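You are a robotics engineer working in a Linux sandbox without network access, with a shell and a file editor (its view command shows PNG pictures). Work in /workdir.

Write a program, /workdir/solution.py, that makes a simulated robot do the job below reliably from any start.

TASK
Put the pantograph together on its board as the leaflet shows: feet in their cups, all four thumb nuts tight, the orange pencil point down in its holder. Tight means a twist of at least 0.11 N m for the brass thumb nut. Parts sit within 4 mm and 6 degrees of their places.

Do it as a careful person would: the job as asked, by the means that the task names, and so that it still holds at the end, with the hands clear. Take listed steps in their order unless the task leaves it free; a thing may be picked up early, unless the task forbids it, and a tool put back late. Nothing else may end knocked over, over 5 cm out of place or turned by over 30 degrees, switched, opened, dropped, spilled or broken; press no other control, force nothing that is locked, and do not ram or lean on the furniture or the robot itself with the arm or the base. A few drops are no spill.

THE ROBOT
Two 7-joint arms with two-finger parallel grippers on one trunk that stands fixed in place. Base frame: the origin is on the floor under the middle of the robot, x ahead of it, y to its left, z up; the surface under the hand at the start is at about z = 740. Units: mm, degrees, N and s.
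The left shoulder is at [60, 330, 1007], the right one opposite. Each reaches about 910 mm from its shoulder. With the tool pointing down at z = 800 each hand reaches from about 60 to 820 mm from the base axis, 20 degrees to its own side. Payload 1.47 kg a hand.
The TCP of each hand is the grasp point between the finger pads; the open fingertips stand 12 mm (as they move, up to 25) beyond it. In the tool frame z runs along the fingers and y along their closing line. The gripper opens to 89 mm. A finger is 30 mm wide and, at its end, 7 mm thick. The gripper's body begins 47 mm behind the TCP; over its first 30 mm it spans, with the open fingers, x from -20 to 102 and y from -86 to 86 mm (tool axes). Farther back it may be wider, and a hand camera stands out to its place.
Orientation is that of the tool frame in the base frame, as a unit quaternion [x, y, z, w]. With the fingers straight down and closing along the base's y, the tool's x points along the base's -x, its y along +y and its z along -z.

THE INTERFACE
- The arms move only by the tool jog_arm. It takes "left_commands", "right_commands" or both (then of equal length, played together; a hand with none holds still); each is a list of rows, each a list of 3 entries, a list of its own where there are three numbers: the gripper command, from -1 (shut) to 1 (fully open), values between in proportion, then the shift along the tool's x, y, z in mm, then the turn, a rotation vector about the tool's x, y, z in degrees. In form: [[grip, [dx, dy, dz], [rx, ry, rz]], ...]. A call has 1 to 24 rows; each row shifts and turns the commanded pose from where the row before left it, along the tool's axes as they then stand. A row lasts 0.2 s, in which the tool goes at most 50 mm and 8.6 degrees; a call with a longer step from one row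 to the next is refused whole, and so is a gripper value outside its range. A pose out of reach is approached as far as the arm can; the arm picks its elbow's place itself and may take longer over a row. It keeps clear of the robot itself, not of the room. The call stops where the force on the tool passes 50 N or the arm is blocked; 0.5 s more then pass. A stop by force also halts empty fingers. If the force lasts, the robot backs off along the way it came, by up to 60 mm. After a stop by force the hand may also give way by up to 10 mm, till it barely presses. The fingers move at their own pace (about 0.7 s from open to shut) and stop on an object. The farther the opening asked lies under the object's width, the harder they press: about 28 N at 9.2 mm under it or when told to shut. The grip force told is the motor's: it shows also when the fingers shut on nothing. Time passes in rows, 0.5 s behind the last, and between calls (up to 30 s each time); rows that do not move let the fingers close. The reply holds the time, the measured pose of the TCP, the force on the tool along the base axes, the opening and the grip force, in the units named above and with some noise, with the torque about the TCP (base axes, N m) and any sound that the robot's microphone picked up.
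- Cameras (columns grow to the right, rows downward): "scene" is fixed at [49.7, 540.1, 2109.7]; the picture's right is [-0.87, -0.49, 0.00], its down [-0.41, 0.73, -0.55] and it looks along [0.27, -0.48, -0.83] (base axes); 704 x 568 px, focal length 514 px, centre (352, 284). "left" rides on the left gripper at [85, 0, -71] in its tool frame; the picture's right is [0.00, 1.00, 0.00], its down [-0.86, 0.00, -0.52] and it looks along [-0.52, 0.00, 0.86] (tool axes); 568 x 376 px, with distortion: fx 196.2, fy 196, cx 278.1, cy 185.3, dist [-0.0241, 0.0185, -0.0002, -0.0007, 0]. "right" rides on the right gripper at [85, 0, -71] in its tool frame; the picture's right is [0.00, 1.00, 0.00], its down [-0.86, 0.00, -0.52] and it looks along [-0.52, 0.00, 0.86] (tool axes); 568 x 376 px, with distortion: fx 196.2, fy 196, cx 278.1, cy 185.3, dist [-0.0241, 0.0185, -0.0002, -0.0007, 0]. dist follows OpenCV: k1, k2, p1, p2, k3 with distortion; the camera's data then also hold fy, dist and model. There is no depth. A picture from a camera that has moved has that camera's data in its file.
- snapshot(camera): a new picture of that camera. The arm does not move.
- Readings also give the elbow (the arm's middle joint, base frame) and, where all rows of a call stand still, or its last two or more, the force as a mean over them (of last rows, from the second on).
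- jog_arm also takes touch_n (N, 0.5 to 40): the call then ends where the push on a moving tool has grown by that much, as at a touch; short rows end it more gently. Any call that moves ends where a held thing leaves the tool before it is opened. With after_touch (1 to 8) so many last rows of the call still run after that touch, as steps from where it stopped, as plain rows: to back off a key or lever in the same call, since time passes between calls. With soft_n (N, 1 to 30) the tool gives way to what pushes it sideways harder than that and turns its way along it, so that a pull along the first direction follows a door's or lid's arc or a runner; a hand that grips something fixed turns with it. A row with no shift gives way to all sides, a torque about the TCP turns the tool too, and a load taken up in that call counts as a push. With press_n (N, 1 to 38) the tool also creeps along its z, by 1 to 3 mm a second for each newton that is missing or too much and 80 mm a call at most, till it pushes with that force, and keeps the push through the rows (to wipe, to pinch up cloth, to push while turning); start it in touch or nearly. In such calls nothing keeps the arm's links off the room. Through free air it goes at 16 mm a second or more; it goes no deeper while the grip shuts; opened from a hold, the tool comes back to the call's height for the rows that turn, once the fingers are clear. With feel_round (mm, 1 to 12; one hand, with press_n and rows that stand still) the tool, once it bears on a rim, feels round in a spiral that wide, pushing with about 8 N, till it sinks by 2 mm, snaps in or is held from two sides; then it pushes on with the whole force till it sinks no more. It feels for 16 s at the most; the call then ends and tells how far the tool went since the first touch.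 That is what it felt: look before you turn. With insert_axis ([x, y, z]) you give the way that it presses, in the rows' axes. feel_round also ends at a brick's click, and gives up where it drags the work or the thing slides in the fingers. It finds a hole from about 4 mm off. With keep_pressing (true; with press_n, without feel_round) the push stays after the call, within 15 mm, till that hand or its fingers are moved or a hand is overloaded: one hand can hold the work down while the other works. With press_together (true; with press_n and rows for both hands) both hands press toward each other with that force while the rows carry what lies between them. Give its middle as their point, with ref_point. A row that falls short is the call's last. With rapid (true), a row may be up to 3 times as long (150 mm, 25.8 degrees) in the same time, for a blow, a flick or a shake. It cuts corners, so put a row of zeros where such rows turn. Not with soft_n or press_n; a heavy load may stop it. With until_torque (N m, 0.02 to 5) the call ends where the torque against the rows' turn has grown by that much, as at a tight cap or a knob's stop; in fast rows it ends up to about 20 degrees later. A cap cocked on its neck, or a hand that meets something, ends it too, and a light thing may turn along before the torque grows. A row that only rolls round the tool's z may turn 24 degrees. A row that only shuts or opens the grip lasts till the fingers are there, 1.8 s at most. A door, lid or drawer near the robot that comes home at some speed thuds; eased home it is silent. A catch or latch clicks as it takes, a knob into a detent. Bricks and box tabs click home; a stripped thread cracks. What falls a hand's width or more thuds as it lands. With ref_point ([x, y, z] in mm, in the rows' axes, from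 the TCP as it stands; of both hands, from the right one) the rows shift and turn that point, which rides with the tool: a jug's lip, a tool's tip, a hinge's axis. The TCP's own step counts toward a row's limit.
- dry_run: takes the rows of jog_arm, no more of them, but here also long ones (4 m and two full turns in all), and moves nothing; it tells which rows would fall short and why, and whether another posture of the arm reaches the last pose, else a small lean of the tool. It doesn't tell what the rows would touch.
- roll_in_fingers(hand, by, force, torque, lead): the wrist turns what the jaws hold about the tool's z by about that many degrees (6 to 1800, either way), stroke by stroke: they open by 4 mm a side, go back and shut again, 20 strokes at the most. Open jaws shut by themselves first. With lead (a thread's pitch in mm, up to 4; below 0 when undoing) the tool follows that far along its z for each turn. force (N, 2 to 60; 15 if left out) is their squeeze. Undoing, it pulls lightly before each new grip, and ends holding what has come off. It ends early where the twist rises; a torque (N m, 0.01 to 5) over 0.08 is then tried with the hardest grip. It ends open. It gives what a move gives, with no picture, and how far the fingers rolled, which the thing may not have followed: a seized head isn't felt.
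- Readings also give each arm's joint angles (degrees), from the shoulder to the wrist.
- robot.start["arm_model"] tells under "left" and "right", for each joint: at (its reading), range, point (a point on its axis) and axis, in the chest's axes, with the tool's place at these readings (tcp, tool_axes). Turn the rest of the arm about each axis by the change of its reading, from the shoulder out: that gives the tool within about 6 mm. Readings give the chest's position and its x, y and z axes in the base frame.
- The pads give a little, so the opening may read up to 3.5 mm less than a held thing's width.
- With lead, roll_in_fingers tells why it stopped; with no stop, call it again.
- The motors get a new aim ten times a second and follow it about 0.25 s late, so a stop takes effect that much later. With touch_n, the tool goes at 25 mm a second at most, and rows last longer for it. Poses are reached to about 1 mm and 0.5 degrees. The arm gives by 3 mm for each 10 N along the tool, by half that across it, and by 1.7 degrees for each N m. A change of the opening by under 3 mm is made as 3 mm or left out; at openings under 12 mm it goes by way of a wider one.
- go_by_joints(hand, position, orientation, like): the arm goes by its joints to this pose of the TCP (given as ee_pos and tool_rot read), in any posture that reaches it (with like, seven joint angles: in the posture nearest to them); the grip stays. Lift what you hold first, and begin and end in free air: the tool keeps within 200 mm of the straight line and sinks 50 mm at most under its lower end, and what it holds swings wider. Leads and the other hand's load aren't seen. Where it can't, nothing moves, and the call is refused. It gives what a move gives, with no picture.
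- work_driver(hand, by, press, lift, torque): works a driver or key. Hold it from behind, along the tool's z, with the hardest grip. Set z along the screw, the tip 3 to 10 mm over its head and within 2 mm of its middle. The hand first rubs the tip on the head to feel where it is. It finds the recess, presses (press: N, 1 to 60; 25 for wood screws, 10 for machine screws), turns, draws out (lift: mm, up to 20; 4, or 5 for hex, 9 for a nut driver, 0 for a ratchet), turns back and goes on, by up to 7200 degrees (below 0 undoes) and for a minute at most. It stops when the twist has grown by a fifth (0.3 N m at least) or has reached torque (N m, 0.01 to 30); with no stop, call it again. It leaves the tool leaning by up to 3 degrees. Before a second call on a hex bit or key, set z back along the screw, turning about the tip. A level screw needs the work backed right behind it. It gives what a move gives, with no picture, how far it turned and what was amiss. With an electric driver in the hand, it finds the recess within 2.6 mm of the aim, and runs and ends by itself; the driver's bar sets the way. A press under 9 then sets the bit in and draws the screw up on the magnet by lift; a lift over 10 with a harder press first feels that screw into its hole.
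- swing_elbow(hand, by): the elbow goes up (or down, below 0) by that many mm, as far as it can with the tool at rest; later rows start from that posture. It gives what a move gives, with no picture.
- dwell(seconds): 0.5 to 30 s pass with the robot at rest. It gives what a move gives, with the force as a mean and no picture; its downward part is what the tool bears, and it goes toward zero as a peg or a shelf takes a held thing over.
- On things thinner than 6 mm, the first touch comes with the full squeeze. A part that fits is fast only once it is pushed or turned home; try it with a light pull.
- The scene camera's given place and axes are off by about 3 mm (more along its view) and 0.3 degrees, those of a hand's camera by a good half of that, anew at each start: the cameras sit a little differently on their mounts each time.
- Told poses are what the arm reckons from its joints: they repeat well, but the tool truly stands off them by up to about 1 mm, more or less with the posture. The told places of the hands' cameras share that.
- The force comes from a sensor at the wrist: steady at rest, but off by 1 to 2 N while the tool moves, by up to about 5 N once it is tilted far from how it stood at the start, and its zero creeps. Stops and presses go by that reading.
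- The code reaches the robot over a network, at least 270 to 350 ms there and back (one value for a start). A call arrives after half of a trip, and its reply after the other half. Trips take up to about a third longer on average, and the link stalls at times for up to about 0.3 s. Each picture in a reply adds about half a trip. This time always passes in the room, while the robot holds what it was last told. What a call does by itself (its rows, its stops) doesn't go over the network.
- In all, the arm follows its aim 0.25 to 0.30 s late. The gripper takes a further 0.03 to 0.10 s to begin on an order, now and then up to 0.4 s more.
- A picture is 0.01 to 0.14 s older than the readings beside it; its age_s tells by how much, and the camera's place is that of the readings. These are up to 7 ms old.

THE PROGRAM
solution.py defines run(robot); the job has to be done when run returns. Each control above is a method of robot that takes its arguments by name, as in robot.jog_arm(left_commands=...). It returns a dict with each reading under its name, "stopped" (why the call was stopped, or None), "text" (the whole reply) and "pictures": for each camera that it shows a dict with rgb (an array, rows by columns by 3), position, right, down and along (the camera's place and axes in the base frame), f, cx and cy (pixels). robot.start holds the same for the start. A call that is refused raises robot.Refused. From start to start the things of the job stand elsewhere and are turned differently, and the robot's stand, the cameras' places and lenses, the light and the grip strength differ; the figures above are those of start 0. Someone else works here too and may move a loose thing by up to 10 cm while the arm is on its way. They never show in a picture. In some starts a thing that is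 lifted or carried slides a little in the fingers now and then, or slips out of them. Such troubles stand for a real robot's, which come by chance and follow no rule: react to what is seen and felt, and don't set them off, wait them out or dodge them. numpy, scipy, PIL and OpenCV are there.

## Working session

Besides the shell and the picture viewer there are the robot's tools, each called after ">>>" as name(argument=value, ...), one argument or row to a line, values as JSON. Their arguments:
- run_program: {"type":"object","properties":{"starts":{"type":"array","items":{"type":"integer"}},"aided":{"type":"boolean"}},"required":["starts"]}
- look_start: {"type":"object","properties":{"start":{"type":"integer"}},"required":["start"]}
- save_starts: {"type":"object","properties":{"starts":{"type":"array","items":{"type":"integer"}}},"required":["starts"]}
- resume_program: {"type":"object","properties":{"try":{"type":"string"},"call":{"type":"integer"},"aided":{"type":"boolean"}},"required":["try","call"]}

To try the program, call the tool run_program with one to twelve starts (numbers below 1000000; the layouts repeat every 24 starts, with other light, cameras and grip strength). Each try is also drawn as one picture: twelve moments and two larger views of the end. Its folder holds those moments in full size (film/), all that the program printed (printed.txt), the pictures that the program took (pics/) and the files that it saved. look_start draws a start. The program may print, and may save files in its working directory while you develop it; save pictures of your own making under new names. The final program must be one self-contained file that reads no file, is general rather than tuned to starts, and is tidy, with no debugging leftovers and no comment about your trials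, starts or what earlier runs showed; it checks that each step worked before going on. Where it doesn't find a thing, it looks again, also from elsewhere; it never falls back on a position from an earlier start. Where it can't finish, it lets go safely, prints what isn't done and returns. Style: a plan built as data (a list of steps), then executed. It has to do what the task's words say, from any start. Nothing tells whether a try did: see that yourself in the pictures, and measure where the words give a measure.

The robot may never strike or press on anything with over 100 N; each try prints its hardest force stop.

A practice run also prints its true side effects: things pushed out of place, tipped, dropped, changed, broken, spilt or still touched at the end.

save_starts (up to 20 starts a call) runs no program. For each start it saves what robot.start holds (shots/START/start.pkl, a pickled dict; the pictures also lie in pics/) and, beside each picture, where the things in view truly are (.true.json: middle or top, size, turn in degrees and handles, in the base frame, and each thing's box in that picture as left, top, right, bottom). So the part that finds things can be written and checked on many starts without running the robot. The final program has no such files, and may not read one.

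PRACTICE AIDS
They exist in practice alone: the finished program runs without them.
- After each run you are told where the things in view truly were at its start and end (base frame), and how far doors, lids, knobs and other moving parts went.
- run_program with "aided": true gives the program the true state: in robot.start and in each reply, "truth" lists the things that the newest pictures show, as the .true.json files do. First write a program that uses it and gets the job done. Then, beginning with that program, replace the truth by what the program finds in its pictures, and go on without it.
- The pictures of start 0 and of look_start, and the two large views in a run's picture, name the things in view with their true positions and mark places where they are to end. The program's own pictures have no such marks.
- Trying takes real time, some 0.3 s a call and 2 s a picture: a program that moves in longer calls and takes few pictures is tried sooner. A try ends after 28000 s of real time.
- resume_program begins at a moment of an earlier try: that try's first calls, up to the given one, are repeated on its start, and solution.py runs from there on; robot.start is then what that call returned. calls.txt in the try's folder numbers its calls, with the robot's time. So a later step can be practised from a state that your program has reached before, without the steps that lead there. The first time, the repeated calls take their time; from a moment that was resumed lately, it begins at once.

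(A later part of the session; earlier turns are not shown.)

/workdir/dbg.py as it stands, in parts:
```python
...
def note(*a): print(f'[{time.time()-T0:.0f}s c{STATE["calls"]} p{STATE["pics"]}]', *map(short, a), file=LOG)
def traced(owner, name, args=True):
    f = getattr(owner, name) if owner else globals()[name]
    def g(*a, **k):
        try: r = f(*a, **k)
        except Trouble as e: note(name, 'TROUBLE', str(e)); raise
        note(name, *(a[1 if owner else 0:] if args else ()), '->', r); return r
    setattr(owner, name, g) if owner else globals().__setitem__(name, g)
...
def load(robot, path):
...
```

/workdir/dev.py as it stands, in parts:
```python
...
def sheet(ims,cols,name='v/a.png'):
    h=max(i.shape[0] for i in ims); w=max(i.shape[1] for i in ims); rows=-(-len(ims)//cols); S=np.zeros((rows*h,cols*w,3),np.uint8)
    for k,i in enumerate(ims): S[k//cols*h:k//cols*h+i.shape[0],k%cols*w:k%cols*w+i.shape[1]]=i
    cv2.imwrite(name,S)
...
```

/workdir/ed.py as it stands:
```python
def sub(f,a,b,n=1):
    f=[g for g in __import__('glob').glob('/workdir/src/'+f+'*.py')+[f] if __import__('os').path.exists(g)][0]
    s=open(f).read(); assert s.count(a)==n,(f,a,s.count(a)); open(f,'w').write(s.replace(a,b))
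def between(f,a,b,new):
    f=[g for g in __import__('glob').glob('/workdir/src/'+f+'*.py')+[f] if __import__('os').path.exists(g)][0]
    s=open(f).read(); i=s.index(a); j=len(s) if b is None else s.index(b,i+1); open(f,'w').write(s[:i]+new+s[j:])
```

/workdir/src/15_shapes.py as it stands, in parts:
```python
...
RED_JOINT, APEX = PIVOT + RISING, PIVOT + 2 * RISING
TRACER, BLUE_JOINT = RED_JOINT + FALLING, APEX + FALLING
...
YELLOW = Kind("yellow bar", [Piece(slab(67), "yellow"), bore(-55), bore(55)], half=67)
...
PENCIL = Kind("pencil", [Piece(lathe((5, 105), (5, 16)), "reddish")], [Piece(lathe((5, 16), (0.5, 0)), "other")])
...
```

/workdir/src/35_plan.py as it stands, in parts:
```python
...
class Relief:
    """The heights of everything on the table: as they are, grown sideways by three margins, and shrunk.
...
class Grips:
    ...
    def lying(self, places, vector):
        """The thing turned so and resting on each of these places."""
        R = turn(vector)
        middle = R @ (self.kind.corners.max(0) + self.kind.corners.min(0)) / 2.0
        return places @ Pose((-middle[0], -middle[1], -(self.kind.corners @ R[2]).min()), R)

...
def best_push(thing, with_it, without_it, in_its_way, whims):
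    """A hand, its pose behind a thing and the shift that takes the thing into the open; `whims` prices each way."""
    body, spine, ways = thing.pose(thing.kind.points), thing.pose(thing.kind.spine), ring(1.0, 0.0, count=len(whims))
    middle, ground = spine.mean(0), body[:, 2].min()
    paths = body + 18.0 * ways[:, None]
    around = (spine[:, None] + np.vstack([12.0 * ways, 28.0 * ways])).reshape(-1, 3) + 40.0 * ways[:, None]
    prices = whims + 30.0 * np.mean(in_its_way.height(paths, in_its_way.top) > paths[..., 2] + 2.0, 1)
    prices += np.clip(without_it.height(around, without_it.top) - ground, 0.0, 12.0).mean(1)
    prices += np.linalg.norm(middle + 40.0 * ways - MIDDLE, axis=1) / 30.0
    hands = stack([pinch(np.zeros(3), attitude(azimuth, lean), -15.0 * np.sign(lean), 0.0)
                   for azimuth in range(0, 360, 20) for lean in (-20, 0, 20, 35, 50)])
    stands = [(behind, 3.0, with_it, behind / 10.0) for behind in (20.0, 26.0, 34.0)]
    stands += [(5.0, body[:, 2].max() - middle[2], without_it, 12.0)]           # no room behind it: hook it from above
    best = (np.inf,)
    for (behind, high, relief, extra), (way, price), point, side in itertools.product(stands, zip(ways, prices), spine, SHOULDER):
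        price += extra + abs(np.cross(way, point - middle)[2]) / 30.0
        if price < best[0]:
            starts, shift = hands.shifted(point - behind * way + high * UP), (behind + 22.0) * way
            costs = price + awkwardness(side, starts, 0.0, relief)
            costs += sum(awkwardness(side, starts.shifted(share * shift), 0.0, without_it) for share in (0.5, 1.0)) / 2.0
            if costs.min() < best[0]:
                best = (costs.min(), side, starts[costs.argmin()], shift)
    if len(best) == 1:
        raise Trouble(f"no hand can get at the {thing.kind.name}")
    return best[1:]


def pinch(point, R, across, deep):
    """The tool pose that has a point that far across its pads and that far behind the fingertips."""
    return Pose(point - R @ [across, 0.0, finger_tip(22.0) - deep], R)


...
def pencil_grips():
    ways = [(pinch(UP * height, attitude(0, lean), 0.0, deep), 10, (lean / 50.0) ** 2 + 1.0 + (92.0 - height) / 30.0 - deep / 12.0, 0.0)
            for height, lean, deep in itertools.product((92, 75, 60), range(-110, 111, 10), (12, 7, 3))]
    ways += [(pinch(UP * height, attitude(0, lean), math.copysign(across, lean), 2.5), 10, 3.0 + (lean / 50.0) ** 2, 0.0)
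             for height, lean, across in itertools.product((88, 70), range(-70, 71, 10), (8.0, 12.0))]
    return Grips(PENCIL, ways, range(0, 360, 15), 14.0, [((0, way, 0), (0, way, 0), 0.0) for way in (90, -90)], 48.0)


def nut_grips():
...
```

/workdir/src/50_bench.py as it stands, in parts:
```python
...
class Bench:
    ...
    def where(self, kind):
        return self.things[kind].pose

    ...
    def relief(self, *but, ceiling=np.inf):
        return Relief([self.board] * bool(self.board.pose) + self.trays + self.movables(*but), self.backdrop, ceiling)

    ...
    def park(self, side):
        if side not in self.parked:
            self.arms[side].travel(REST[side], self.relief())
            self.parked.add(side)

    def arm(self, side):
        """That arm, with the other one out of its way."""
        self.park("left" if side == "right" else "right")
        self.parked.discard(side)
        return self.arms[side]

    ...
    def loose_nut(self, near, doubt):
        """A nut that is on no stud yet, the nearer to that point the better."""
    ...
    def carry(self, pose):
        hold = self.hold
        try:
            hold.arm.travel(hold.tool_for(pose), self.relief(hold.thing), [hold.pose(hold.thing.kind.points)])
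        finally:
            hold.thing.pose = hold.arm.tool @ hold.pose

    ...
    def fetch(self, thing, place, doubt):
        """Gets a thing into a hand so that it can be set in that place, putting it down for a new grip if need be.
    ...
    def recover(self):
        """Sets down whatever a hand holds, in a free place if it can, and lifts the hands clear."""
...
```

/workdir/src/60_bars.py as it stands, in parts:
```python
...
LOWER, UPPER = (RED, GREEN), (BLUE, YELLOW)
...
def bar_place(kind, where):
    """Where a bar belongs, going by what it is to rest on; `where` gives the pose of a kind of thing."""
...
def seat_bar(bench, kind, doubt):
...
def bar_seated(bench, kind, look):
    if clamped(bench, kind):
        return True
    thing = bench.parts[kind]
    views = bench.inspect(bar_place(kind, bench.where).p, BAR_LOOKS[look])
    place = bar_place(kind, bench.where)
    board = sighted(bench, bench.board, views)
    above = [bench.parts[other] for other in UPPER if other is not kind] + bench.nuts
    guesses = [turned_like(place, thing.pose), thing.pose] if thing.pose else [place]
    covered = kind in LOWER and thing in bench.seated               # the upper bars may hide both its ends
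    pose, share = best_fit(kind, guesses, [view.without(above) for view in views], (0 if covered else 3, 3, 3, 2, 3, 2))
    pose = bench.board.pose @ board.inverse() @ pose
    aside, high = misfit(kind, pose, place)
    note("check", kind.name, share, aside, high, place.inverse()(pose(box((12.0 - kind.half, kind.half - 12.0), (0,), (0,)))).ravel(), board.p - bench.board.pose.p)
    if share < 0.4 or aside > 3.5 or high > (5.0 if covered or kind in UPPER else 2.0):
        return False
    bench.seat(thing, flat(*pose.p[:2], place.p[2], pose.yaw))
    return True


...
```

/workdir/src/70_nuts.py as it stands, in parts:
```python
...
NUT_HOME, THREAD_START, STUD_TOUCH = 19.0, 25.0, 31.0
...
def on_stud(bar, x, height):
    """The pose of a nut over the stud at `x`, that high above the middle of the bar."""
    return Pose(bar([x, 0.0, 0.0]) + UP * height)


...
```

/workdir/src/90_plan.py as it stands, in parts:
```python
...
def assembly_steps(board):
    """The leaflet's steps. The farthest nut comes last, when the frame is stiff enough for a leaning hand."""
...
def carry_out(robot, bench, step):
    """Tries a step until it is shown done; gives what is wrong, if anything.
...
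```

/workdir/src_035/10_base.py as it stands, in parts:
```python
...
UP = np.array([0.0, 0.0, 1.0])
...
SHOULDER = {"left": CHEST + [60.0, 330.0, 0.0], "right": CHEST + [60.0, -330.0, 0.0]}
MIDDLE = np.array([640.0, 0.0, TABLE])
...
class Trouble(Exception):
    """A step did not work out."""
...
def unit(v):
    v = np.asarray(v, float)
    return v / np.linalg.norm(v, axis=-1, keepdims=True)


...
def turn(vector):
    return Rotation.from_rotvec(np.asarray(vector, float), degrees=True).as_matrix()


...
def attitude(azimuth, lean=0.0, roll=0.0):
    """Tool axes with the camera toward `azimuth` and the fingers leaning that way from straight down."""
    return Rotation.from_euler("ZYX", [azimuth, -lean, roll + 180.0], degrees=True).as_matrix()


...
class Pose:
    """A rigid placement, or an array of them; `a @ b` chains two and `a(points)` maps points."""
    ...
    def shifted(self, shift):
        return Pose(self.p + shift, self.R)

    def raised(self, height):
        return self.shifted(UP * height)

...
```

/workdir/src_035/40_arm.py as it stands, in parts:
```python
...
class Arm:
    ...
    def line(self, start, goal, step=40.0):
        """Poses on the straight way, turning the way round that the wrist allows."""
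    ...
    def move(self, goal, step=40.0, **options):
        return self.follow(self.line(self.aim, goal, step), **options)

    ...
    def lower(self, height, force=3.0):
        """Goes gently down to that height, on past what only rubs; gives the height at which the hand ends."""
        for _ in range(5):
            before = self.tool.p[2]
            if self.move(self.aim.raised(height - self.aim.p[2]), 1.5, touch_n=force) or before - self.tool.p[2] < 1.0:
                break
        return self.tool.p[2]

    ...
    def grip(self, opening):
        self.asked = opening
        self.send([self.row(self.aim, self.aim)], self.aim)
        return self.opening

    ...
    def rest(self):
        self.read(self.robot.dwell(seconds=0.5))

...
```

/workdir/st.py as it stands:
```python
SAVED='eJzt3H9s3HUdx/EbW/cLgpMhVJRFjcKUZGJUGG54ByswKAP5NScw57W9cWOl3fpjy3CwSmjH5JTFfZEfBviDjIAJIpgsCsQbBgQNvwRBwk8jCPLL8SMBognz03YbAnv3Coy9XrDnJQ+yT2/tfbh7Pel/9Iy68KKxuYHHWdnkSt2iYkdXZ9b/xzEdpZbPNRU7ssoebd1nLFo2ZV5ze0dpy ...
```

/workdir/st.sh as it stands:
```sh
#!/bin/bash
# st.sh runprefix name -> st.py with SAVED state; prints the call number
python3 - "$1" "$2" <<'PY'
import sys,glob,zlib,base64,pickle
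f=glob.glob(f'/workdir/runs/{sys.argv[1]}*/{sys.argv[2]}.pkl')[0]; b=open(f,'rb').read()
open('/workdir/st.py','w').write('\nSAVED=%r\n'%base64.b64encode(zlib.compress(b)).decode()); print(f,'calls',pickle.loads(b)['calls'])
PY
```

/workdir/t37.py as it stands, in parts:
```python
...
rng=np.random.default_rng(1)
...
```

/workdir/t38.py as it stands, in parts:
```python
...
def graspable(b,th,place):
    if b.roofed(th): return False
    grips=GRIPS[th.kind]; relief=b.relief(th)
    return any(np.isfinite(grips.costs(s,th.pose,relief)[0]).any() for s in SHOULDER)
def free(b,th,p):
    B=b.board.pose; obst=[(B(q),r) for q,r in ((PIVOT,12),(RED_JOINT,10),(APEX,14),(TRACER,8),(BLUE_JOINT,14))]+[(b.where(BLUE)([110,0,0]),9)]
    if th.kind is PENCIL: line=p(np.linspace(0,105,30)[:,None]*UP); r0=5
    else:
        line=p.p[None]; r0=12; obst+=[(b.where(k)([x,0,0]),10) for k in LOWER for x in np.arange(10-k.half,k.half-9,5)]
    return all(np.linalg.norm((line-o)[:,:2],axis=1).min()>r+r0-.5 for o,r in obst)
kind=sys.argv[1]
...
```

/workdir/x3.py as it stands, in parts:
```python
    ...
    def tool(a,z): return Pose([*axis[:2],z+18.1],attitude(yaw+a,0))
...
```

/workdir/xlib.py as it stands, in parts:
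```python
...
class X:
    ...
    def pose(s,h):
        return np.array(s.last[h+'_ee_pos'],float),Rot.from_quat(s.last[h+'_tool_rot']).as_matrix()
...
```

```bash
cd /workdir && cat > t39.py <<'E'
import sys; A=sys.argv[1:]; sys.argv=['','p']
from t38 import *
ims=[]
for run in A:
    b=mk(run,'s12'); th=b.parts[PENCIL]
    for i in range(12):
        th.pose=lying(b); rel=b.relief(th); im=cv2.cvtColor(np.clip((rel.top-735)*4,0,255).astype(np.uint8),cv2.COLOR_GRAY2BGR); px=lambda p: tuple(((p[:2]-Relief.ORIGIN)/1.5).astype(int).tolist())
        ok=False
        for n in range(10):
            cv2.line(im,px(th.pose.p),px(th.pose(105*UP)),(0,100+15*n,255),1); cv2.circle(im,px(th.pose(105*UP)),2,(0,100+15*n,255),1)
            if graspable(b,th,None): ok=True; break
            low=b.relief(th,ceiling=th.pose(th.kind.corners)[:,2].max())
            try: side,start,shift=best_push(th,b.relief(),b.relief(th),low,(1+1.5*(n//6))*rng.random(24))
            except Trouble: break
            t=start([0,0,25]); cv2.arrowedLine(im,px(t),px(t+shift),(255,200,0),1)
            for k in range(24):
                q=th.pose.shifted(unit(shift))
                if not free(b,th,q): break
                th.pose=q
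        if not ok: ims.append(cv2.getRectSubPix(im,(300,320),tuple(map(float,px(b.board.pose.p)))))
sheet(ims[:12],4)
E
timeout 570 python3 t39.py 035_start40 035_start26
```

```text
(no output)
```

View /workdir/v/a.png

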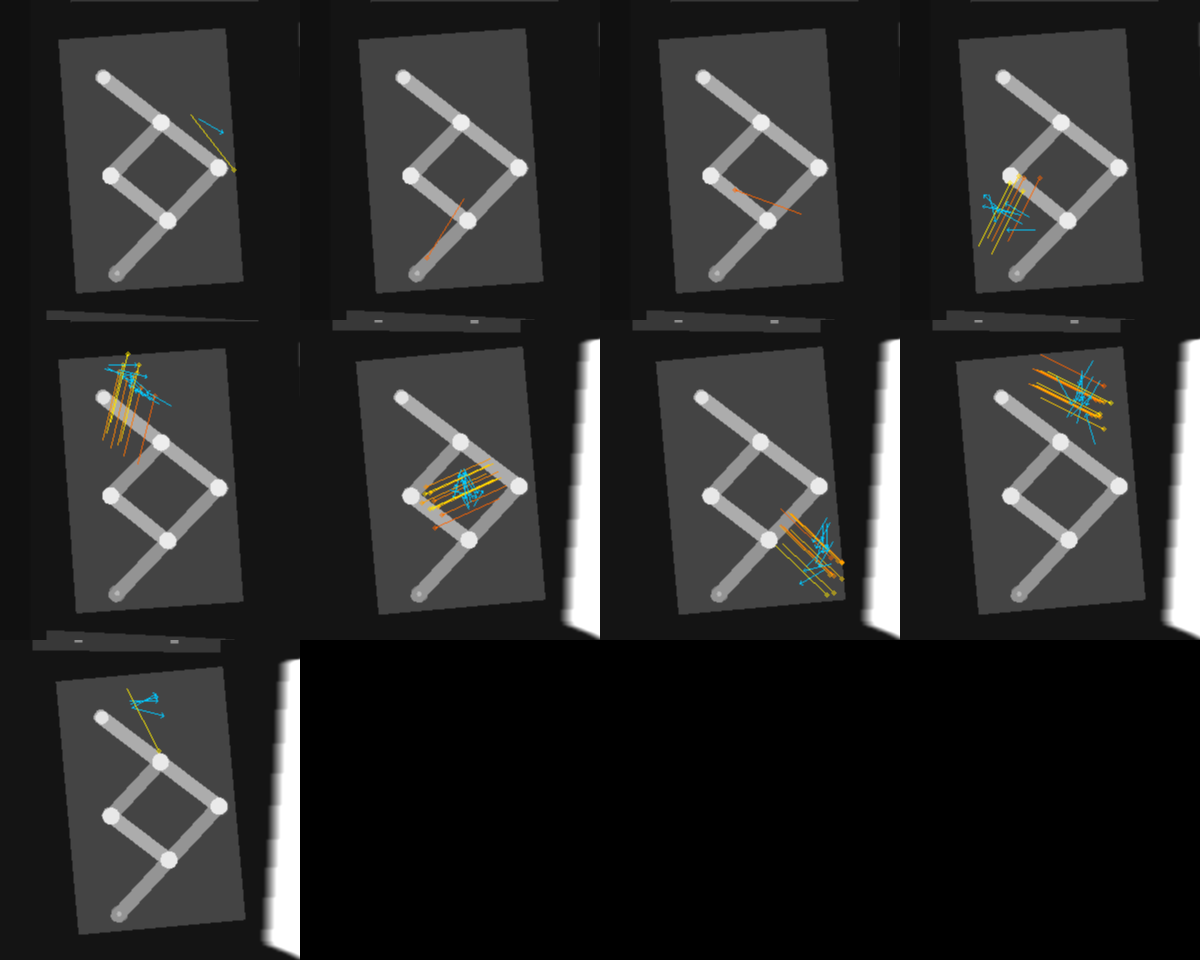

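```bash
cd /workdir && python3 - <<'E'
from ed import *
sub('35','''    prices += np.linalg.norm(middle + 40.0 * ways - MIDDLE, axis=1) / 30.0
''','''    prices += np.linalg.norm(middle + 40.0 * ways - MIDDLE, axis=1) / 30.0
    ahead = spine + np.arange(15.0, 166.0, 15.0)[:, None, None] * ways[:, None, None]
    stuck = np.maximum.accumulate(np.any(in_its_way.height(ahead, in_its_way.tight) > ground + 2.0, 2), 1)
    clear = np.all(without_it.height(ahead, without_it.wide) < body[:, 2].max(), 2) & ~stuck
    prices += 5.0 * np.sum(np.cumsum(clear, 1) == 0, 1)                         # how far it has to go that way
''')
sub('35','''    ways += [(pinch(UP * height, attitude(0, lean), math.copysign(across, lean), 2.5), 10, 3.0 + (lean / 50.0) ** 2, 0.0)
             for height, lean, across in itertools.product((88, 70), range(-70, 71, 10), (8.0, 12.0))]
''','''    ways += [(pinch(UP * height, attitude(0, lean), math.copysign(across, lean), 2.5), 10, 3.0 + (lean / 50.0) ** 2, 0.0)
             for height, lean, across in itertools.product((88, 70), range(-70, 71, 10), (8.0, 12.0))]
    ways += [(pinch(UP * height, attitude(0, sign * lean), sign * np.clip(90.0 - lean, -10.0, 10.0), 2.5), 10, 12.0, np.inf)
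             for height, lean, sign in itertools.product((88, 60, 32), range(50, 131, 10), (1, -1))]        # only to move it
''')
E
timeout 570 python3 t39.py 035_start40 035_start26
```

```text
(no output)
```

View /workdir/v/a.png

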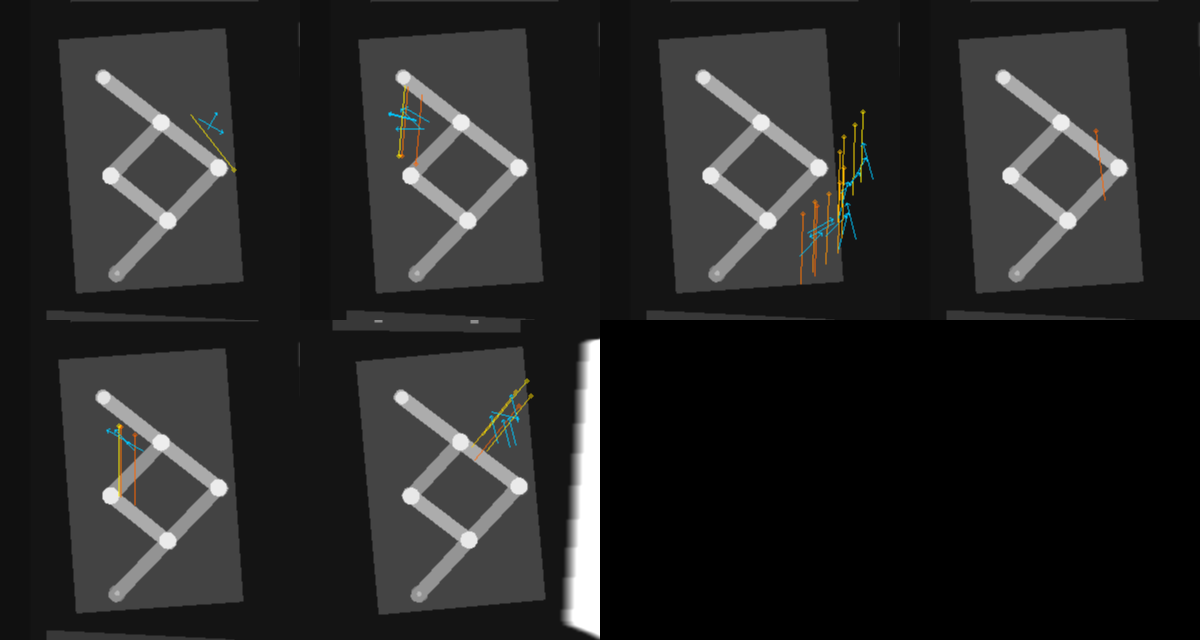

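```bash
cd /workdir && python3 - <<'E'
from ed import *
sub('35','np.linalg.norm(middle + 40.0 * ways - MIDDLE, axis=1) / 30.0','np.linalg.norm(middle + 40.0 * ways - MIDDLE, axis=1) / 12.0')
E
awk '/STEP 3/,/RETRY set the yellow/' runs/035_start33/log.txt | grep -v "  fit" | cut -c1-200 | tail -12; sed -n 352,360p runs/035_start33/calls.txt | cut -c1-150; cat x10.py; ./st.sh 035_start33 s3
```

```text
[841s c305 p65] gauge yellow bar <[-3.1 -0.2 24.8] y180.0 t174.7> d [ 0.17 -0.24  0.15] [ 0.   -0.26 -0.03] w 20.00 tool [-10.   6.  -0.]
[841s c305 p65] pick yellow bar right 909 <[ 685.2 -244.2  798.7] y-9.4 t175.0> (. . .) -> None
[851s c308 p66] gauge yellow bar <[-3. -0. 25.] y180.0 t174.6> d [0.04 0.2  0.24] [ 0.   -0.05  0.01] w 20.00 tool [-10.   6.   0.]
[863s c312 p66] put_down <[638. -60. 743.] y170.0 t0.0> -> None
[887s c322 p69] find_bar yellow bar (. . .) -> <[638.1 -60.8 744.1] y170.2 t0.4>
[887s c322 p69] locate yellow bar -> (. . .)
[935s c339 p71] gauge yellow bar <[ 4.9  0.  26.1] y180.0 t175.5> d [-0.3   0.05  0.76] [ 0.01  0.16 -0.05] w 20.00 tool [-10.   5.   0.]
[935s c339 p71] pick yellow bar left 1069 <[631.1 -59.6 768.9] y-9.8 t175.0> (. . .) -> None
[955s c345 p73] gauge yellow bar <[ 4.9  0.2 26.5] y179.8 t175.3> d [-0.08  0.17  0.32] [-0.   -0.16 -0.15] w 20.00 tool [-42.   4.   0.]
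[980s c352 p73] STOP left stopped in row 7 (left hand): the held thing left the tool; the comman
[1002s c356 p74] gauge yellow bar <[ 3.5 -1.5 25.6] y179.6 t175.2> d [-1.32 -1.73 -0.87] [ 0.   -0.09 -0.19] w 0.00 tool [-43.   5.  -0.]
[1002s c356 p74] RETRY set the yellow bar in its place the yellow bar is not in the fingers as it was
352 620.8 s jog_arm
353 623.8 s jog_arm
354 625.5 s jog_arm
355 626.8 s dwell
356 627.1 s snapshot
357 628.7 s jog_arm
358 630.8 s jog_arm
359 632.2 s jog_arm
360 636.1 s jog_arm

@guarded
def run(robot):
    bench = load(robot, SAVED)
    bench.parked = {'left'}
    bench.review()
    step = Step('nut', start_nut, nut_on_stud, (RED, 0.0))
    note('STEP', carry_out(robot, bench, step))
    bench.recover()
/workdir/runs/035_start33/s3.pkl calls 280
```

```bash
cd /workdir && grep -E "^(34[5-9]|35[0-7]) " runs/035_start33/joints.txt | sed -E 's/J \[[^]]*\] E \[[^]]*\] P \[[^]]*\]//' | cut -c1-160
```

```text
346 l [731. 154. 845.] [-43.   4.   0.]  w 20.0 F [ 0.2 -0.4 -0.2] [0.01 0.   0.01]
347 l [732. 156. 823.] [-43.   5.  -0.]  w 20.0 F [0.1 0.2 0.1] [-0.05  0.    0.01]
348 l [731. 157. 823.] [-43.   5.  -0.]  w 20.0 F [0.3 0.  0. ] [-0.01  0.05  0.01]
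349 l [732. 157. 822.] [-42.   5.   0.]  w 20.0 F [0.3 0.3 0. ] [-0.04  0.05  0.  ]
350 l [731. 157. 822.] [-43.   5.   0.]  w 20.0 F [ 0.1  0.2 -0.3] [-0.04  0.02  0.01]
351 l [732. 157. 822.] [-43.   5.   0.]  w 20.0 F [ 0.   0.2 -0.3] [-0.05  0.01  0.01]
352 l [731. 155. 815.] [-43.   5.   0.]  w 0.0 F [0.2 0.5 0.3] [-0.08  0.03  0.01]
353 l [731. 154. 804.] [-43.   5.  -0.]  w 0.0 F [-0.2  0.4  0.9] [-0.06 -0.01  0.  ]
354 l [731. 154. 804.] [-43.   5.  -0.]  w 0.0 F [0.2 0.2 0.5] [-0.05  0.02  0.01]
355 l [731. 154. 804.] [-43.   5.  -0.]  w 0.0 F [0.2 0.5 0.4] [-0.07  0.04  0.  ]
357 l [731. 154. 804.] [-43.   5.  -0.]  w 34.0 F [0.1 0.5 0.3] [-0.08  0.03  0.01]
```

```bash
cd /workdir && python3 - <<'E'
from ed import *
sub('40','''        """Goes gently down to that height, on past what only rubs; gives the height at which the hand ends."""
        for _ in range(5):
            before = self.tool.p[2]
            if self.move(self.aim.raised(height - self.aim.p[2]), 1.5, touch_n=force) or before - self.tool.p[2] < 1.0:
                break
''','''        """Brings a held thing gently down, on past what only rubs; gives the height at which the hand ends."""
        for _ in range(5):
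            before = self.tool.p[2]
            arrived = self.move(self.aim.raised(height - self.aim.p[2]), 1.5, touch_n=force)
            if self.opening < 3.0:
                raise Trouble(f"the {self.side} hand has lost what it held")
            if arrived or before - self.tool.p[2] < 1.0:
                break
''')
E
cat > x10.py <<'E'

for n in ('set_aside', 'roofed'): traced(Bench, n)
@guarded
def run(robot):
    bench = load(robot, SAVED); plan = assembly_steps(bench.board.pose)
    bench.parked = {'right'}; bench.arms['left'].asked = 0.0
    bench.parts[YELLOW].pose = bar_place(YELLOW, bench.where).raised(10)
    first = [True]
    def action(*a):
        if first: first.clear(); raise Trouble('slip')
        seat_bar(*a)
    for s in (plan[3]._replace(action=action), plan[4]): note('STEP', s.words, carry_out(robot, bench, s))
    bench.recover()
    for side in SHOULDER: bench.park(side)
E
./build.sh src/90_plan.py dbg.py st.py x10.py
```

```text
2083 solution.py
```

>>> resume_program(
  try="035_start33",
  call=356,
)

```text
start 33: the program ran to its end; ended at 1731 s after 650 calls; force stops 0; side effects: none; picture: runs/036_start33/film.png
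truly, at the start (base frame, mm): pantograph board middle [684.0, 125.0, 760.0], turned -174.0 degrees; red pantograph bar middle [682.0, 406.0, 768.0], turned -14.0 degrees; green pantograph bar middle [668.0, 348.0, 768.0], turned -14.0 degrees; blue pantograph bar middle [556.0, -226.0, 754.0], turned 81.0 degrees; yellow pantograph bar middle [685.0, -245.0, 773.0], turned -9.0 degrees; jumbo pencil middle [706.0, 463.0, 801.0], turned -104.0 degrees; brass thumb nut middle [755.0, -241.0, 757.0], turned -150.0 degrees; brass thumb nut middle [606.0, -317.0, 757.0], turned -156.0 degrees; brass thumb nut middle [763.0, -319.0, 757.0], turned -84.0 degrees; brass thumb nut middle [810.0, -301.0, 757.0], turned -69.0 degrees; lower bar board middle [682.0, 406.0, 765.0], turned -104.0 degrees; upper bar board middle [685.0, -245.0, 755.0], turned -99.0 degrees
truly, at the end (base frame, mm): pantograph board middle [684.0, 126.0, 760.0], turned -174.0 degrees; red pantograph bar middle [777.0, 115.0, 771.0], turned -126.0 degrees; green pantograph bar middle [663.0, 145.0, 771.0], turned -127.0 degrees; blue pantograph bar middle [630.0, 100.0, 772.0], turned 138.0 degrees; yellow pantograph bar middle [737.0, 152.0, 775.0], turned -42.0 degrees; brass thumb nut middle [755.0, -241.0, 757.0], turned -150.0 degrees; brass thumb nut middle [606.0, -317.0, 757.0], turned -156.0 degrees; brass thumb nut middle [763.0, -319.0, 757.0], turned -84.0 degrees; brass thumb nut middle [810.0, -301.0, 757.0], turned -69.0 degrees; lower bar board middle [682.0, 406.0, 765.0], turned -104.0 degrees; upper bar board middle [685.0, -245.0, 755.0], turned -99.0 degrees
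```

```bash
cd /workdir && grep -E "RETRY|STEP|check|set_aside|pick |put_down|seat |Traceback|STOP|coax|locate" runs/036_start33/log.txt | cut -c1-170
```

```text
[861s c0 p2] RETRY set the yellow bar in its place slip
[894s c12 p5] check red bar 0.89 0.36 0.52 [-109.98   -0.36    0.52  110.02    0.2    -0.17] [0.22 0.15 0.22]
[918s c23 p8] check green bar 0.84 3.48 4.03 [-54.45   0.59   1.29  55.48   3.44   4.03] [0. 0. 0.]
[937s c32 p11] check blue bar 0.88 11.62 17.25 [-111.22    9.47   17.25  107.25  -11.29    1.7 ] [-0.01  0.25  0.06]
[954s c41 p14] check blue bar 0.85 11.84 16.48 [-110.84    9.51   16.48  107.61  -11.6     1.17] [ 0.14 -0.04  0.01]
[971s c50 p17] locate yellow bar -> (. . .)
[994s c59 p20] locate yellow bar -> (. . .)
[1021s c71 p22] pick yellow bar left 509 <[720.8 166.5 800.6] y-42.4 t175.0> (. . .) -> None
[1045s c78 p23] put_down <[638. -40. 743.] y10.0 t0.0> -> None
[1045s c78 p23] set_aside yellow bar 0.00 -> None
[1067s c88 p26] locate blue bar -> (. . .)
[1097s c100 p28] pick blue bar left 1237 <[655.2  69.9 805. ] y-50.3 t162.4> (. . .) -> None
[1150s c116 p31] seat blue bar [-0.  0.  0.] 0.23 (0.52 1.27) [0.27 0.37 0.33] [-0.2  0.7 -0.3] [-0.07 -0.01  0.03]
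[1178s c128 p34] check blue bar 0.80 1.17 1.32 [-109.08   -0.05    1.32  110.92   -0.71    0.8 ] [ 0.18  0.16 -0.32]
[1198s c137 p37] locate yellow bar -> (. . .)
[1234s c153 p39] pick yellow bar left 1229 <[623.8 -42.5 768.9] y10.2 t175.0> (. . .) -> None
[1293s c169 p42] seat yellow bar [-0.  0.  0.] -0.65 (0.45 1.04) [-0.   -0.26 -0.65] [-0.8  0.9  1.9] [-0.13 -0.03 -0.02]
[1321s c181 p45] check yellow bar 0.65 0.36 5.29 [ 55.02   0.16   1.52 -54.77  -0.28  -5.29] [ 0.47 -0.05  0.18]
[1338s c190 p48] check yellow bar 0.68 0.61 5.20 [ 55.33   0.51   1.88 -54.44   0.17  -5.2 ] [0. 0. 0.]
[1338s c190 p48] RETRY set the yellow bar in its place the pictures do not show it done
[1426s c231 p59] check red bar 0.92 0.33 1.76 [-109.99   -0.24    1.58  110.01    0.33    1.76] [ 0.38 -0.05  0.51]
[1446s c240 p62] check green bar 0.02 1.48 5.29 [-54.96  -1.48   3.29  54.67   1.03  -5.29] [-0.18 -0.13  0.07]
[1463s c249 p65] check green bar 0.00 0.00 0.00 [-55.   0.  -0.  55.   0.  -0.] [0. 0. 0.]
[1483s c258 p68] locate yellow bar -> (. . .)
[1508s c267 p71] locate yellow bar -> (. . .)
[1543s c283 p73] pick yellow bar left 1632 <[760.5 131.5 801.1] y-41.8 t166.3> (. . .) -> None
[1568s c290 p74] put_down <[638. -40. 743.] y-0.0 t0.0> -> None
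[1568s c290 p74] set_aside yellow bar 0.00 -> None
[1587s c300 p77] locate blue bar -> (. . .)
[1612s c309 p80] locate blue bar -> (. . .)
[1643s c322 p82] pick blue bar left 1383 <[650.6  83.6 795.3] y-42.4 t160.0> (. . .) -> None
[1668s c329 p83] put_down <[638.3 -80.  754.3] y170.0 t4.9> -> None
[1668s c329 p83] set_aside blue bar 0.00 -> None
[1713s c350 p89] locate green bar -> (. . .)
[1761s c364 p91] pick green bar right 92 <[583.5 140.5 782.2] y138.5 t158.2> (. . .) -> None
[1798s c376 p92] put_down <[626.2  59.7 770.3] y-150.0 t10.0> -> None
[1820s c387 p95] locate green bar -> (. . .)
[1860s c405 p97] pick green bar left 872 <[625.5  58.8 788.1] y30.2 t170.0> (. . .) -> None
[1906s c421 p100] seat green bar [ 0. -0.  0.] 2.75 (0.96 2.97) [ 0.4  -0.23  2.75] [-0.2  0.8  0. ] [-0.04  0.07  0.08]
[1940s c432 p101] seat green bar [0.77 1.05 0.  ] 1.27 (0.83 1.58) [-0.67 -0.45  1.37] [-0.3  0.3  0. ] [-0.11  0.07  0.06]
[1963s c444 p104] check green bar 0.76 0.77 1.25 [-55.75   0.17   1.25  54.25   0.02   0.45] [-0.37 -0.2   0.12]
[1985s c455 p107] check blue bar 0.86 238.99 31.75 [-220.3    70.9   -31.75  -35.87  189.31  -12.65] [0.09 0.05 0.06]
[2002s c464 p110] check blue bar 0.88 238.02 31.98 [-220.88   70.6   -31.98  -35.96  188.01  -11.47] [-0.07 -0.05  0.1 ]
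[2025s c474 p113] locate blue bar -> (. . .)
[2065s c491 p115] pick blue bar left 1383 <[663.8 -84.5 772.6] y-10.0 t165.1> (. . .) -> None
[2110s c507 p118] seat blue bar [-0.  0.  0.] -0.86 (0.51 2.81) [ 0.32 -0.15 -0.86] [0.5 0.3 2.4] [-0.29 -0.15  0.  ]
[2135s c519 p121] check blue bar 0.78 0.52 0.46 [-110.42   -0.07    0.46  109.58   -0.32   -0.17] [ 0.17 -0.23  0.36]
[2156s c528 p124] locate yellow bar -> (. . .)
[2182s c540 p126] pick yellow bar left 509 <[617.5 -39.4 768.9] y-0.4 t175.0> (. . .) -> None
[2223s c553 p128] STOP left stopped in row 8 (left hand): the held thing left the tool; the comman
[2223s c553 p128] RETRY set the yellow bar in its place the left hand has lost what it held
[2248s c565 p131] check red bar 0.90 0.24 1.21 [-110.1    -0.22    1.21  109.9    -0.04    1.08] [ 0.18 -0.11  0.39]
[2270s c574 p134] check green bar 0.79 0.25 1.02 [-55.06   0.24   1.02  54.93  -0.05  -0.08] [ 0.24 -0.25  0.14]
[2291s c583 p137] check blue bar 0.77 3.18 0.93 [-110.5    -0.17    0.93  109.48    3.13    0.35] [0.24 0.54 0.11]
[2311s c592 p140] locate yellow bar -> (. . .)
[2339s c604 p142] pick yellow bar left 911 <[735.9 153.  798. ] y-41.7 t170.0> (. . .) -> None
[2387s c619 p145] seat yellow bar [-0.  0.  0.] -0.61 (0.03 0.31) [-0.11  0.28 -0.61] [0.  0.4 1.5] [-0.05  0.07  0.03]
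[2416s c631 p148] check yellow bar 0.66 0.31 0.82 [ 55.05  -0.29   0.82 -54.95  -0.31   0.02] [0.47 0.3  0.19]
[2416s c631 p148] STEP set the yellow bar in its place None
[2437s c640 p151] check blue bar 0.80 2.40 0.44 [-110.31   -0.37    0.44  109.68    2.38   -0.13] [0.15 0.33 0.04]
[2458s c649 p154] check yellow bar 0.66 0.34 0.92 [ 55.15  -0.3    0.92 -54.85  -0.19   0.12] [0.27 0.18 0.04]
[2458s c649 p154] STEP look the frame over None
```

```bash
cd /workdir && for k in red green blue yellow; do echo $k; grep -h "check $k" runs/035_*/log.txt | awk '{printf "%s/%s ", $8,$9}'; echo; done
```

```text
red
0.36/0.47 0.33/0.65 0.54/0.66 0.84/0.64 0.53/2.48 0.69/0.79 0.58/0.24 0.36/0.95 0.99/0.24 0.67/0.01 0.51/0.54 0.54/0.14 0.38/0.67 
green
0.57/0.63 0.71/0.27 0.35/0.64 0.80/0.29 0.57/0.44 0.48/0.45 0.43/0.31 0.43/0.50 0.91/0.24 0.55/2.12 0.46/2.15 0.79/0.62 0.50/1.12 0.48/0.42 
blue
0.40/0.59 0.51/0.42 0.62/0.50 0.96/0.56 1.05/0.21 0.44/0.85 0.91/0.63 1.03/1.16 1.23/0.20 1.03/0.36 1.07/0.39 0.95/1.14 
yellow
0.68/1.07 1.25/0.89 1.14/0.44 0.46/2.39 1.17/0.43 0.74/1.59 0.74/0.88 0.74/0.72 0.65/0.41 0.45/0.41 0.60/0.70 1.07/1.12 
```

```bash
cd /workdir && python3 - <<'E'
from ed import *
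sub('60','''    if share < 0.4 or aside > 3.5 or high > (5.0 if covered or kind in UPPER else 2.0):
''','''    most_aside, most_high = (5.0, 5.0) if kind in UPPER else (2.5, 3.2 if covered else 2.0)
    if share < 0.4 or aside > most_aside or high > most_high:
''')
E
cat > x11.py <<'E'

for n in ('set_aside', 'roofed'): traced(Bench, n)
def dropping(step, get, spot):
    first = [True]
    def action(bench, *a):
        if not first: return step.action(bench, *a)
        planned = get(bench, *a); first.clear(); bench.carry(Pose(spot(planned), planned.R)); arm = bench.hold.arm
        arm.grip(arm.opening + 8); arm.rest(); arm.grip(0.0); note('DROPPED', bench.hold.thing.pose); raise Trouble('dropped')
    return step._replace(action=action)
def get_nut(bench, kind, x, doubt):
    place = on_stud(bench.where(kind), x, THREAD_START); thing = bench.fitted[kind, x] = bench.loose_nut(place.p, doubt)
    return bench.fetch(thing, place, doubt)
@guarded
def run(robot):
    bench = load(robot, SAVED); plan = assembly_steps(bench.board.pose); mid = bench.board.pose((RED_JOINT + BLUE_JOINT) / 2)
    for step, d in zip(plan[5:13:2], (22, 35, 18, 28)):
        s = dropping(step, get_nut, lambda p: p.p + 24 * UP + d * turn(UP * 25) @ unit((mid - p.p) * [1, 1, 0]))
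        note('STEP', s.words, carry_out(robot, bench, s))
    bench.recover()
    for side in SHOULDER: bench.park(side)
E
./st.sh 035_start26 s4; ./build.sh src/90_plan.py dbg.py st.py x11.py
```

```text
/workdir/runs/035_start26/s4.pkl calls 297
2090 solution.py
```

>>> resume_program(
  try="035_start26",
  call=297,
)

```text
start 26: the program ran to its end; ended at 2893 s after 1266 calls; force stops 0; side effects: none; picture: runs/037_start26/film.png
truly, at the start (base frame, mm): pantograph board middle [715.0, 45.0, 760.0], turned -95.0 degrees; red pantograph bar middle [683.0, 423.0, 768.0], turned -14.0 degrees; green pantograph bar middle [596.0, 367.0, 768.0], turned -33.0 degrees; blue pantograph bar middle [678.0, -209.0, 770.0], turned 1.0 degrees; yellow pantograph bar middle [679.0, -269.0, 773.0], turned 1.0 degrees; jumbo pencil middle [707.0, 480.0, 801.0], turned -104.0 degrees; brass thumb nut middle [699.0, -301.0, 757.0], turned -160.0 degrees; brass thumb nut middle [618.0, -338.0, 757.0], turned 15.0 degrees; brass thumb nut middle [546.0, -299.0, 757.0], turned -67.0 degrees; brass thumb nut middle [736.0, -347.0, 757.0], turned -165.0 degrees; upper bar board middle [679.0, -269.0, 755.0], turned -89.0 degrees
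truly, at the end (base frame, mm): pantograph board middle [715.0, 45.0, 760.0], turned -95.0 degrees; red pantograph bar middle [743.0, 135.0, 771.0], turned -47.0 degrees; green pantograph bar middle [692.0, 28.0, 771.0], turned -47.0 degrees; blue pantograph bar middle [730.0, -12.0, 772.0], turned -142.0 degrees; yellow pantograph bar middle [699.0, 102.0, 775.0], turned 37.0 degrees; brass thumb nut middle [655.0, 68.0, 792.0], turned -160.0 degrees; brass thumb nut middle [818.0, 55.0, 792.0], turned -92.0 degrees; brass thumb nut middle [743.0, 135.0, 792.0], turned -40.0 degrees; brass thumb nut middle [730.0, -13.0, 792.0], turned -136.0 degrees; lower bar board middle [683.0, 423.0, 765.0], turned -104.0 degrees; upper bar board middle [679.0, -269.0, 755.0], turned -89.0 degrees
```

```bash
cd /workdir && grep -E "RETRY|STEP|check|set_aside|pick |put_down|DROPPED|Traceback|STOP|coax|find_nut" runs/037_start26/log.txt | cut -c1-150 | sed -E 's/\(\. \. \.\)//' | awk '/check/{print $1,$2,$3,$4,$5,$7,$8,$9; next}{print}'
```

```text
[688s c11 p5] find_nut  [ 703. -301.  755.] -> <[ 699.4 -300.3  759.5] y-0.3 t1.1>
[725s c28 p7] pick thumb nut right 1082 <[ 698.5 -303.2  778.5] y-105.0 t165.0>  -> None
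[742s c32 p7] DROPPED <[675.2  75.5 817. ] y0.1 t0.1>
[742s c32 p7] RETRY set a nut on the green bar's tracer stud dropped
[767s c44 p10] check red 0.87 0.57 0.36
[786s c53 p13] check green 0.95 1.28 0.33
[809s c64 p16] check blue 0.83 0.50 0.67
[827s c73 p19] check yellow 0.64 0.61 2.19
[916s c110 p31] find_nut  [748. 101. 755.] -> <[746.5  98.1 763.3] y34.4 t89.0>
[941s c115 p31] coax [-13.5  -23.38   0.  ] left <[754.5 102.4 809. ] y0.0 t160.0> <[754.9 102.5 803.2] y0.3 t159.9> [ 0.7 -1.   0. ]
[947s c116 p31] coax <[740.8  79.  803. ] y0.3 t159.8> [ 0.8 -1.  -0.8]
[973s c127 p34] find_nut  [745. 101. 755.] -> <[746.2  99.  763.1] y43.4 t92.8>
[994s c131 p34] coax [-19.09 -19.09   0.  ] left <[755.2 102.5 809. ] y0.0 t160.0> <[755.3 102.7 803. ] y0.2 t160.2> [ 0.6 -0.4  1. ]
[1006s c132 p34] coax <[735.6  83.6 802.9] y0.0 t160.2> [ 0.2 -0.6  0. ]
[1031s c143 p37] find_nut  [736.  92. 755.] -> <[736.1  90.9 763.4] y40.5 t91.8>
[1053s c148 p37] coax [-13.5  -23.38   0.  ] left <[744.1  95.2 809.2] y0.0 t160.0> <[744.3  94.9 803.1] y-0.0 t160.1> [ 0.3 -0.7 -0.2]
[1061s c149 p37] coax <[730.5  71.8 802.8] y-0.0 t160.1> [ 0.7 -0.7 -0.3]
[1090s c160 p40] find_nut  [730.  89. 755.] -> <[729.5  88.1 763.6] y42.3 t90.5>
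[1136s c176 p42] pick thumb nut left 1520 <[729.1  79.4 786.4] y-49.4 t164.4>  -> None
[1142s c177 p42] STOP left stopped in row 9 (left hand): the held thing left the tool; the comman
[1142s c177 p42] put_down TROUBLE the left hand did not get to [631.  -9. 800.]: stopped in row 9 (left hand): the held thing left the tool; the comma
[1142s c177 p42] RETRY set a nut on the green bar's tracer stud the left hand did not get to [631.  -9. 800.]: stopped in row 9 (left hand): the held 
[1237s c220 p53] check red 0.87 0.64 1.03
[1252s c229 p56] check green 0.96 0.55 0.86
[1271s c238 p59] check blue 0.83 0.25 1.26
[1290s c247 p62] check yellow 0.66 1.27 1.25
[1352s c274 p71] RETRY set a nut on the green bar's tracer stud the thumb nut is not to be found
[1377s c284 p74] check red 0.89 0.60 0.95
[1399s c293 p77] check green 0.96 0.71 0.70
[1423s c302 p80] check blue 0.81 0.41 1.15
[1447s c311 p83] check yellow 0.67 1.03 0.69
[1507s c338 p92] find_nut  [703.  92. 755.] -> <[704.9  86.1 761.8] y0.1 t4.7>
[1540s c344 p92] coax [-19.09 -19.09   0.  ] left <[711.4  84.6 796.7] y-60.0 t160.0> <[711.6  84.6 795.6] y-60.2 t160.1> [1.1 0.3 1.6]
[1554s c345 p92] coax <[692.7  66.1 795.4] y-60.2 t160.1> [0.9 0.8 2.7]
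[1584s c356 p95] find_nut  [691.  68. 755.] -> <[684.9  67.2 761.6] y0.3 t1.8>
[1617s c362 p95] coax [26.08 -6.99  0.  ] left <[684.3  64.9 796.7] y-40.0 t160.0> <[684.8  64.6 795.6] y-39.9 t160.1> [-0.1  0.3  2. ]
[1631s c363 p95] coax <[710.3  57.8 795.7] y-39.9 t160.2> [-1.   0.4  2.5]
[1660s c374 p98] find_nut  [709.  62. 755.] -> <[709.4  61.  761.5] y-0.0 t0.3>
[1707s c390 p100] pick thumb nut left 1026 <[715.7  61.  780.7] y0.0 t175.0>  -> None
[1820s c423 p105] STEP set a nut on the green bar's tracer stud None
[1843s c433 p108] find_nut  [ 550. -298.  755.] -> <[ 546.4 -298.5  759.4] y0.2 t1.7>
[1877s c447 p110] pick thumb nut left 1162 <[ 546.6 -298.8  780.2] y-45.0 t150.0>  -> None
[1901s c454 p110] DROPPED <[754.7 102.1 816.8] y-75.0 t0.3>
[1901s c454 p110] RETRY set a nut on the red bar's middle stud dropped
[1925s c466 p113] check blue 0.82 1.19 1.16
[1980s c494 p122] find_nut  [727.  86. 755.] -> <[726.   85.3 756.6] y0.0 t178.2>
[2004s c504 p125] find_nut  [727.  86. 755.] -> <[726.8  85.6 757. ] y-0.0 t178.4>
[2041s c519 p127] pick thumb nut left 60 <[729.3  82.8 782.1] y-45.0 t170.0>  -> None
[2067s c526 p128] put_down <[530.  -0. 746.] y120.0 t180.0> -> None
[2086s c536 p131] find_nut  [532.   2. 755.] -> <[530.    0.8 745.5] y0.0 t179.1>
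[2127s c554 p133] pick thumb nut right 331 <[522.8  13.5 767.1] y-60.0 t120.0>  -> None
[2165s c564 p134] put_down <[529.  -21.7 752.7] y-120.0 t99.0> -> None
[2187s c576 p137] find_nut  [532. -16. 755.] -> <[529.9 -18.3 751.9] y-27.9 t87.4>
[2228s c592 p139] pick thumb nut left 1382 <[523.  -30.2 769.2] y-120.5 t162.6>  -> None
[2272s c603 p140] put_down <[542.2 -19.7 751.1] y60.0 t10.0> -> None
[2295s c616 p143] find_nut  [541. -19. 755.] -> <[541.5 -19.6 749.5] y0.1 t1.5>
[2334s c633 p145] pick thumb nut left 1134 <[543.8 -19.2 771. ] y15.0 t155.0>  -> None
[2444s c670 p150] STEP set a nut on the red bar's middle stud None
[2469s c680 p153] find_nut  [ 739. -346.  755.] -> <[ 735.9 -345.9  759.1] y-0.6 t1.9>
[2497s c697 p155] pick thumb nut right 1138 <[ 735.7 -345.5  778.8] y-75.0 t155.0>  -> None
[2507s c701 p155] DROPPED <[724.8   5.  818.1] y-0.0 t0.3>
[2507s c701 p155] RETRY set a nut on the green bar's foot stud dropped
[2527s c713 p158] check blue 0.80 1.28 0.41
[2587s c741 p167] find_nut  [751.  20. 755.] -> <[745.9  22.6 763.2] y-7.6 t89.3>
[2613s c751 p170] find_nut  [751.  17. 755.] -> <[745.3  22.1 763.4] y-6.9 t94.1>
[2643s c758 p170] coax [-13.5   23.38   0.  ] left <[746.8  19.6 805.4] y-60.0 t145.0> <[747.6  19.2 803.5] y-60.0 t145.0> [1.9 0.4 2.2]
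[2650s c759 p170] coax <[741.9  27.2 803.3] y-60.0 t145.1> [ 1.  -0.2  1.8]
[2681s c771 p173] find_nut  [745.  17. 755.] -> <[742.2  21.5 763.9] y-7.3 t88.7>
[2709s c777 p173] coax [-19.09  19.09   0.  ] left <[744.7  19.8 805.2] y-60.0 t145.0> <[745.   20.1 803.4] y-59.8 t144.7> [1.2 0.3 1.6]
[2721s c778 p173] coax <[725.2  39.1 801.9] y-59.9 t144.9> [1.1 0.6 1.1]
[2764s c794 p176] find_nut  [736.  41. 755.] -> <[735.2  41.5 757. ] y-0.0 t179.3>
[2799s c801 p176] coax [10.87 40.57  0.  ] right <[728.9  20.4 790.2] y60.0 t145.0> <[729.4  20.5 787.3] y60.1 t144.8> [-1.3 -0.5  0.4]
[2808s c802 p176] coax <[730.7  27.9 786.5] y60.1 t144.8> [-1.4  0.  -1.4]
[2838s c813 p179] find_nut  [739.  50. 755.] -> <[737.4  51.5 758.1] y0.0 t179.3>
[2886s c831 p181] pick thumb nut left 116 <[737.   51.7 782.4] y-45.0 t160.0>  -> None
[2906s c838 p182] put_down <[542.   0. 746.] y-150.0 t180.0> -> None
[2929s c848 p185] find_nut  [544.   2. 755.] -> <[542.3   0.7 745.1] y0.0 t178.8>
[2972s c862 p187] pick thumb nut right 331 <[535.1  13.2 767.1] y-60.0 t120.0>  -> None
[3009s c872 p188] put_down <[529.  -21.7 752.7] y-120.0 t99.0> -> None
[3034s c884 p191] find_nut  [532. -16. 755.] -> <[530.3 -17.4 751.9] y-27.4 t87.8>
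[3092s c902 p193] pick thumb nut left 1381 <[523.1 -30.1 771.4] y-119.7 t162.2>  -> None
[3105s c903 p193] STOP left stopped in row 18 (left hand): the held thing left the tool; the comma
[3105s c903 p193] put_down TROUBLE the left hand did not get to [547. -13. 783.]: stopped in row 18 (left hand): the held thing left the tool; the com
[3105s c903 p193] RETRY set a nut on the green bar's foot stud the left hand did not get to [547. -13. 783.]: stopped in row 18 (left hand): the held 
[3186s c944 p204] check blue 0.80 1.08 0.41
[3256s c976 p213] RETRY set a nut on the green bar's foot stud the thumb nut is not to be found
[3271s c985 p216] check blue 0.78 1.52 0.55
[3317s c1013 p225] find_nut  [547.  17. 755.] -> <[546.5  15.8 751.8] y65.5 t96.4>
[3350s c1028 p227] pick thumb nut right 1460 <[559.4   7.5 772.3] y-30.4 t168.5>  -> None
[3371s c1038 p228] put_down <[542.3  -0.6 751.8] y-60.0 t20.0> -> None
[3396s c1057 p231] find_nut  [541.   2. 755.] -> <[540.9   0.9 750. ] y-0.2 t1.7>
[3424s c1071 p233] pick thumb nut right 1138 <[541.    0.6 769.8] y90.0 t155.0>  -> None
[3497s c1105 p238] STEP set a nut on the green bar's foot stud None
[3521s c1117 p241] find_nut  [ 619. -337.  755.] -> <[ 617.8 -337.5  759.5] y-0.5 t0.3>
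[3557s c1133 p243] pick thumb nut right 1006 <[ 617.7 -337.5  777.1] y0.0 t180.0>  -> None
[3584s c1140 p244] put_down <[626.  20. 762.] y50.0 t0.0> -> None
[3605s c1150 p247] find_nut  [628.  20. 755.] -> <[627.4  19.6 762.3] y0.1 t0.3>
[3642s c1166 p249] pick thumb nut left 1220 <[622.3  14.6 782.9] y45.0 t140.0>  -> None
[3668s c1174 p249] DROPPED <[792.8  44.7 817.6] y-45.1 t0.1>
[3668s c1174 p249] RETRY set a nut on the red bar's end stud dropped
[3739s c1205 p258] find_nut  [793.  44. 783.] -> <[793.   44.6 787.4] y-0.0 t3.5>
[3777s c1223 p260] pick thumb nut left 1217 <[789.6  43.7 808.9] y15.0 t140.0>  -> None
[3903s c1261 p265] STEP set a nut on the red bar's end stud None
```

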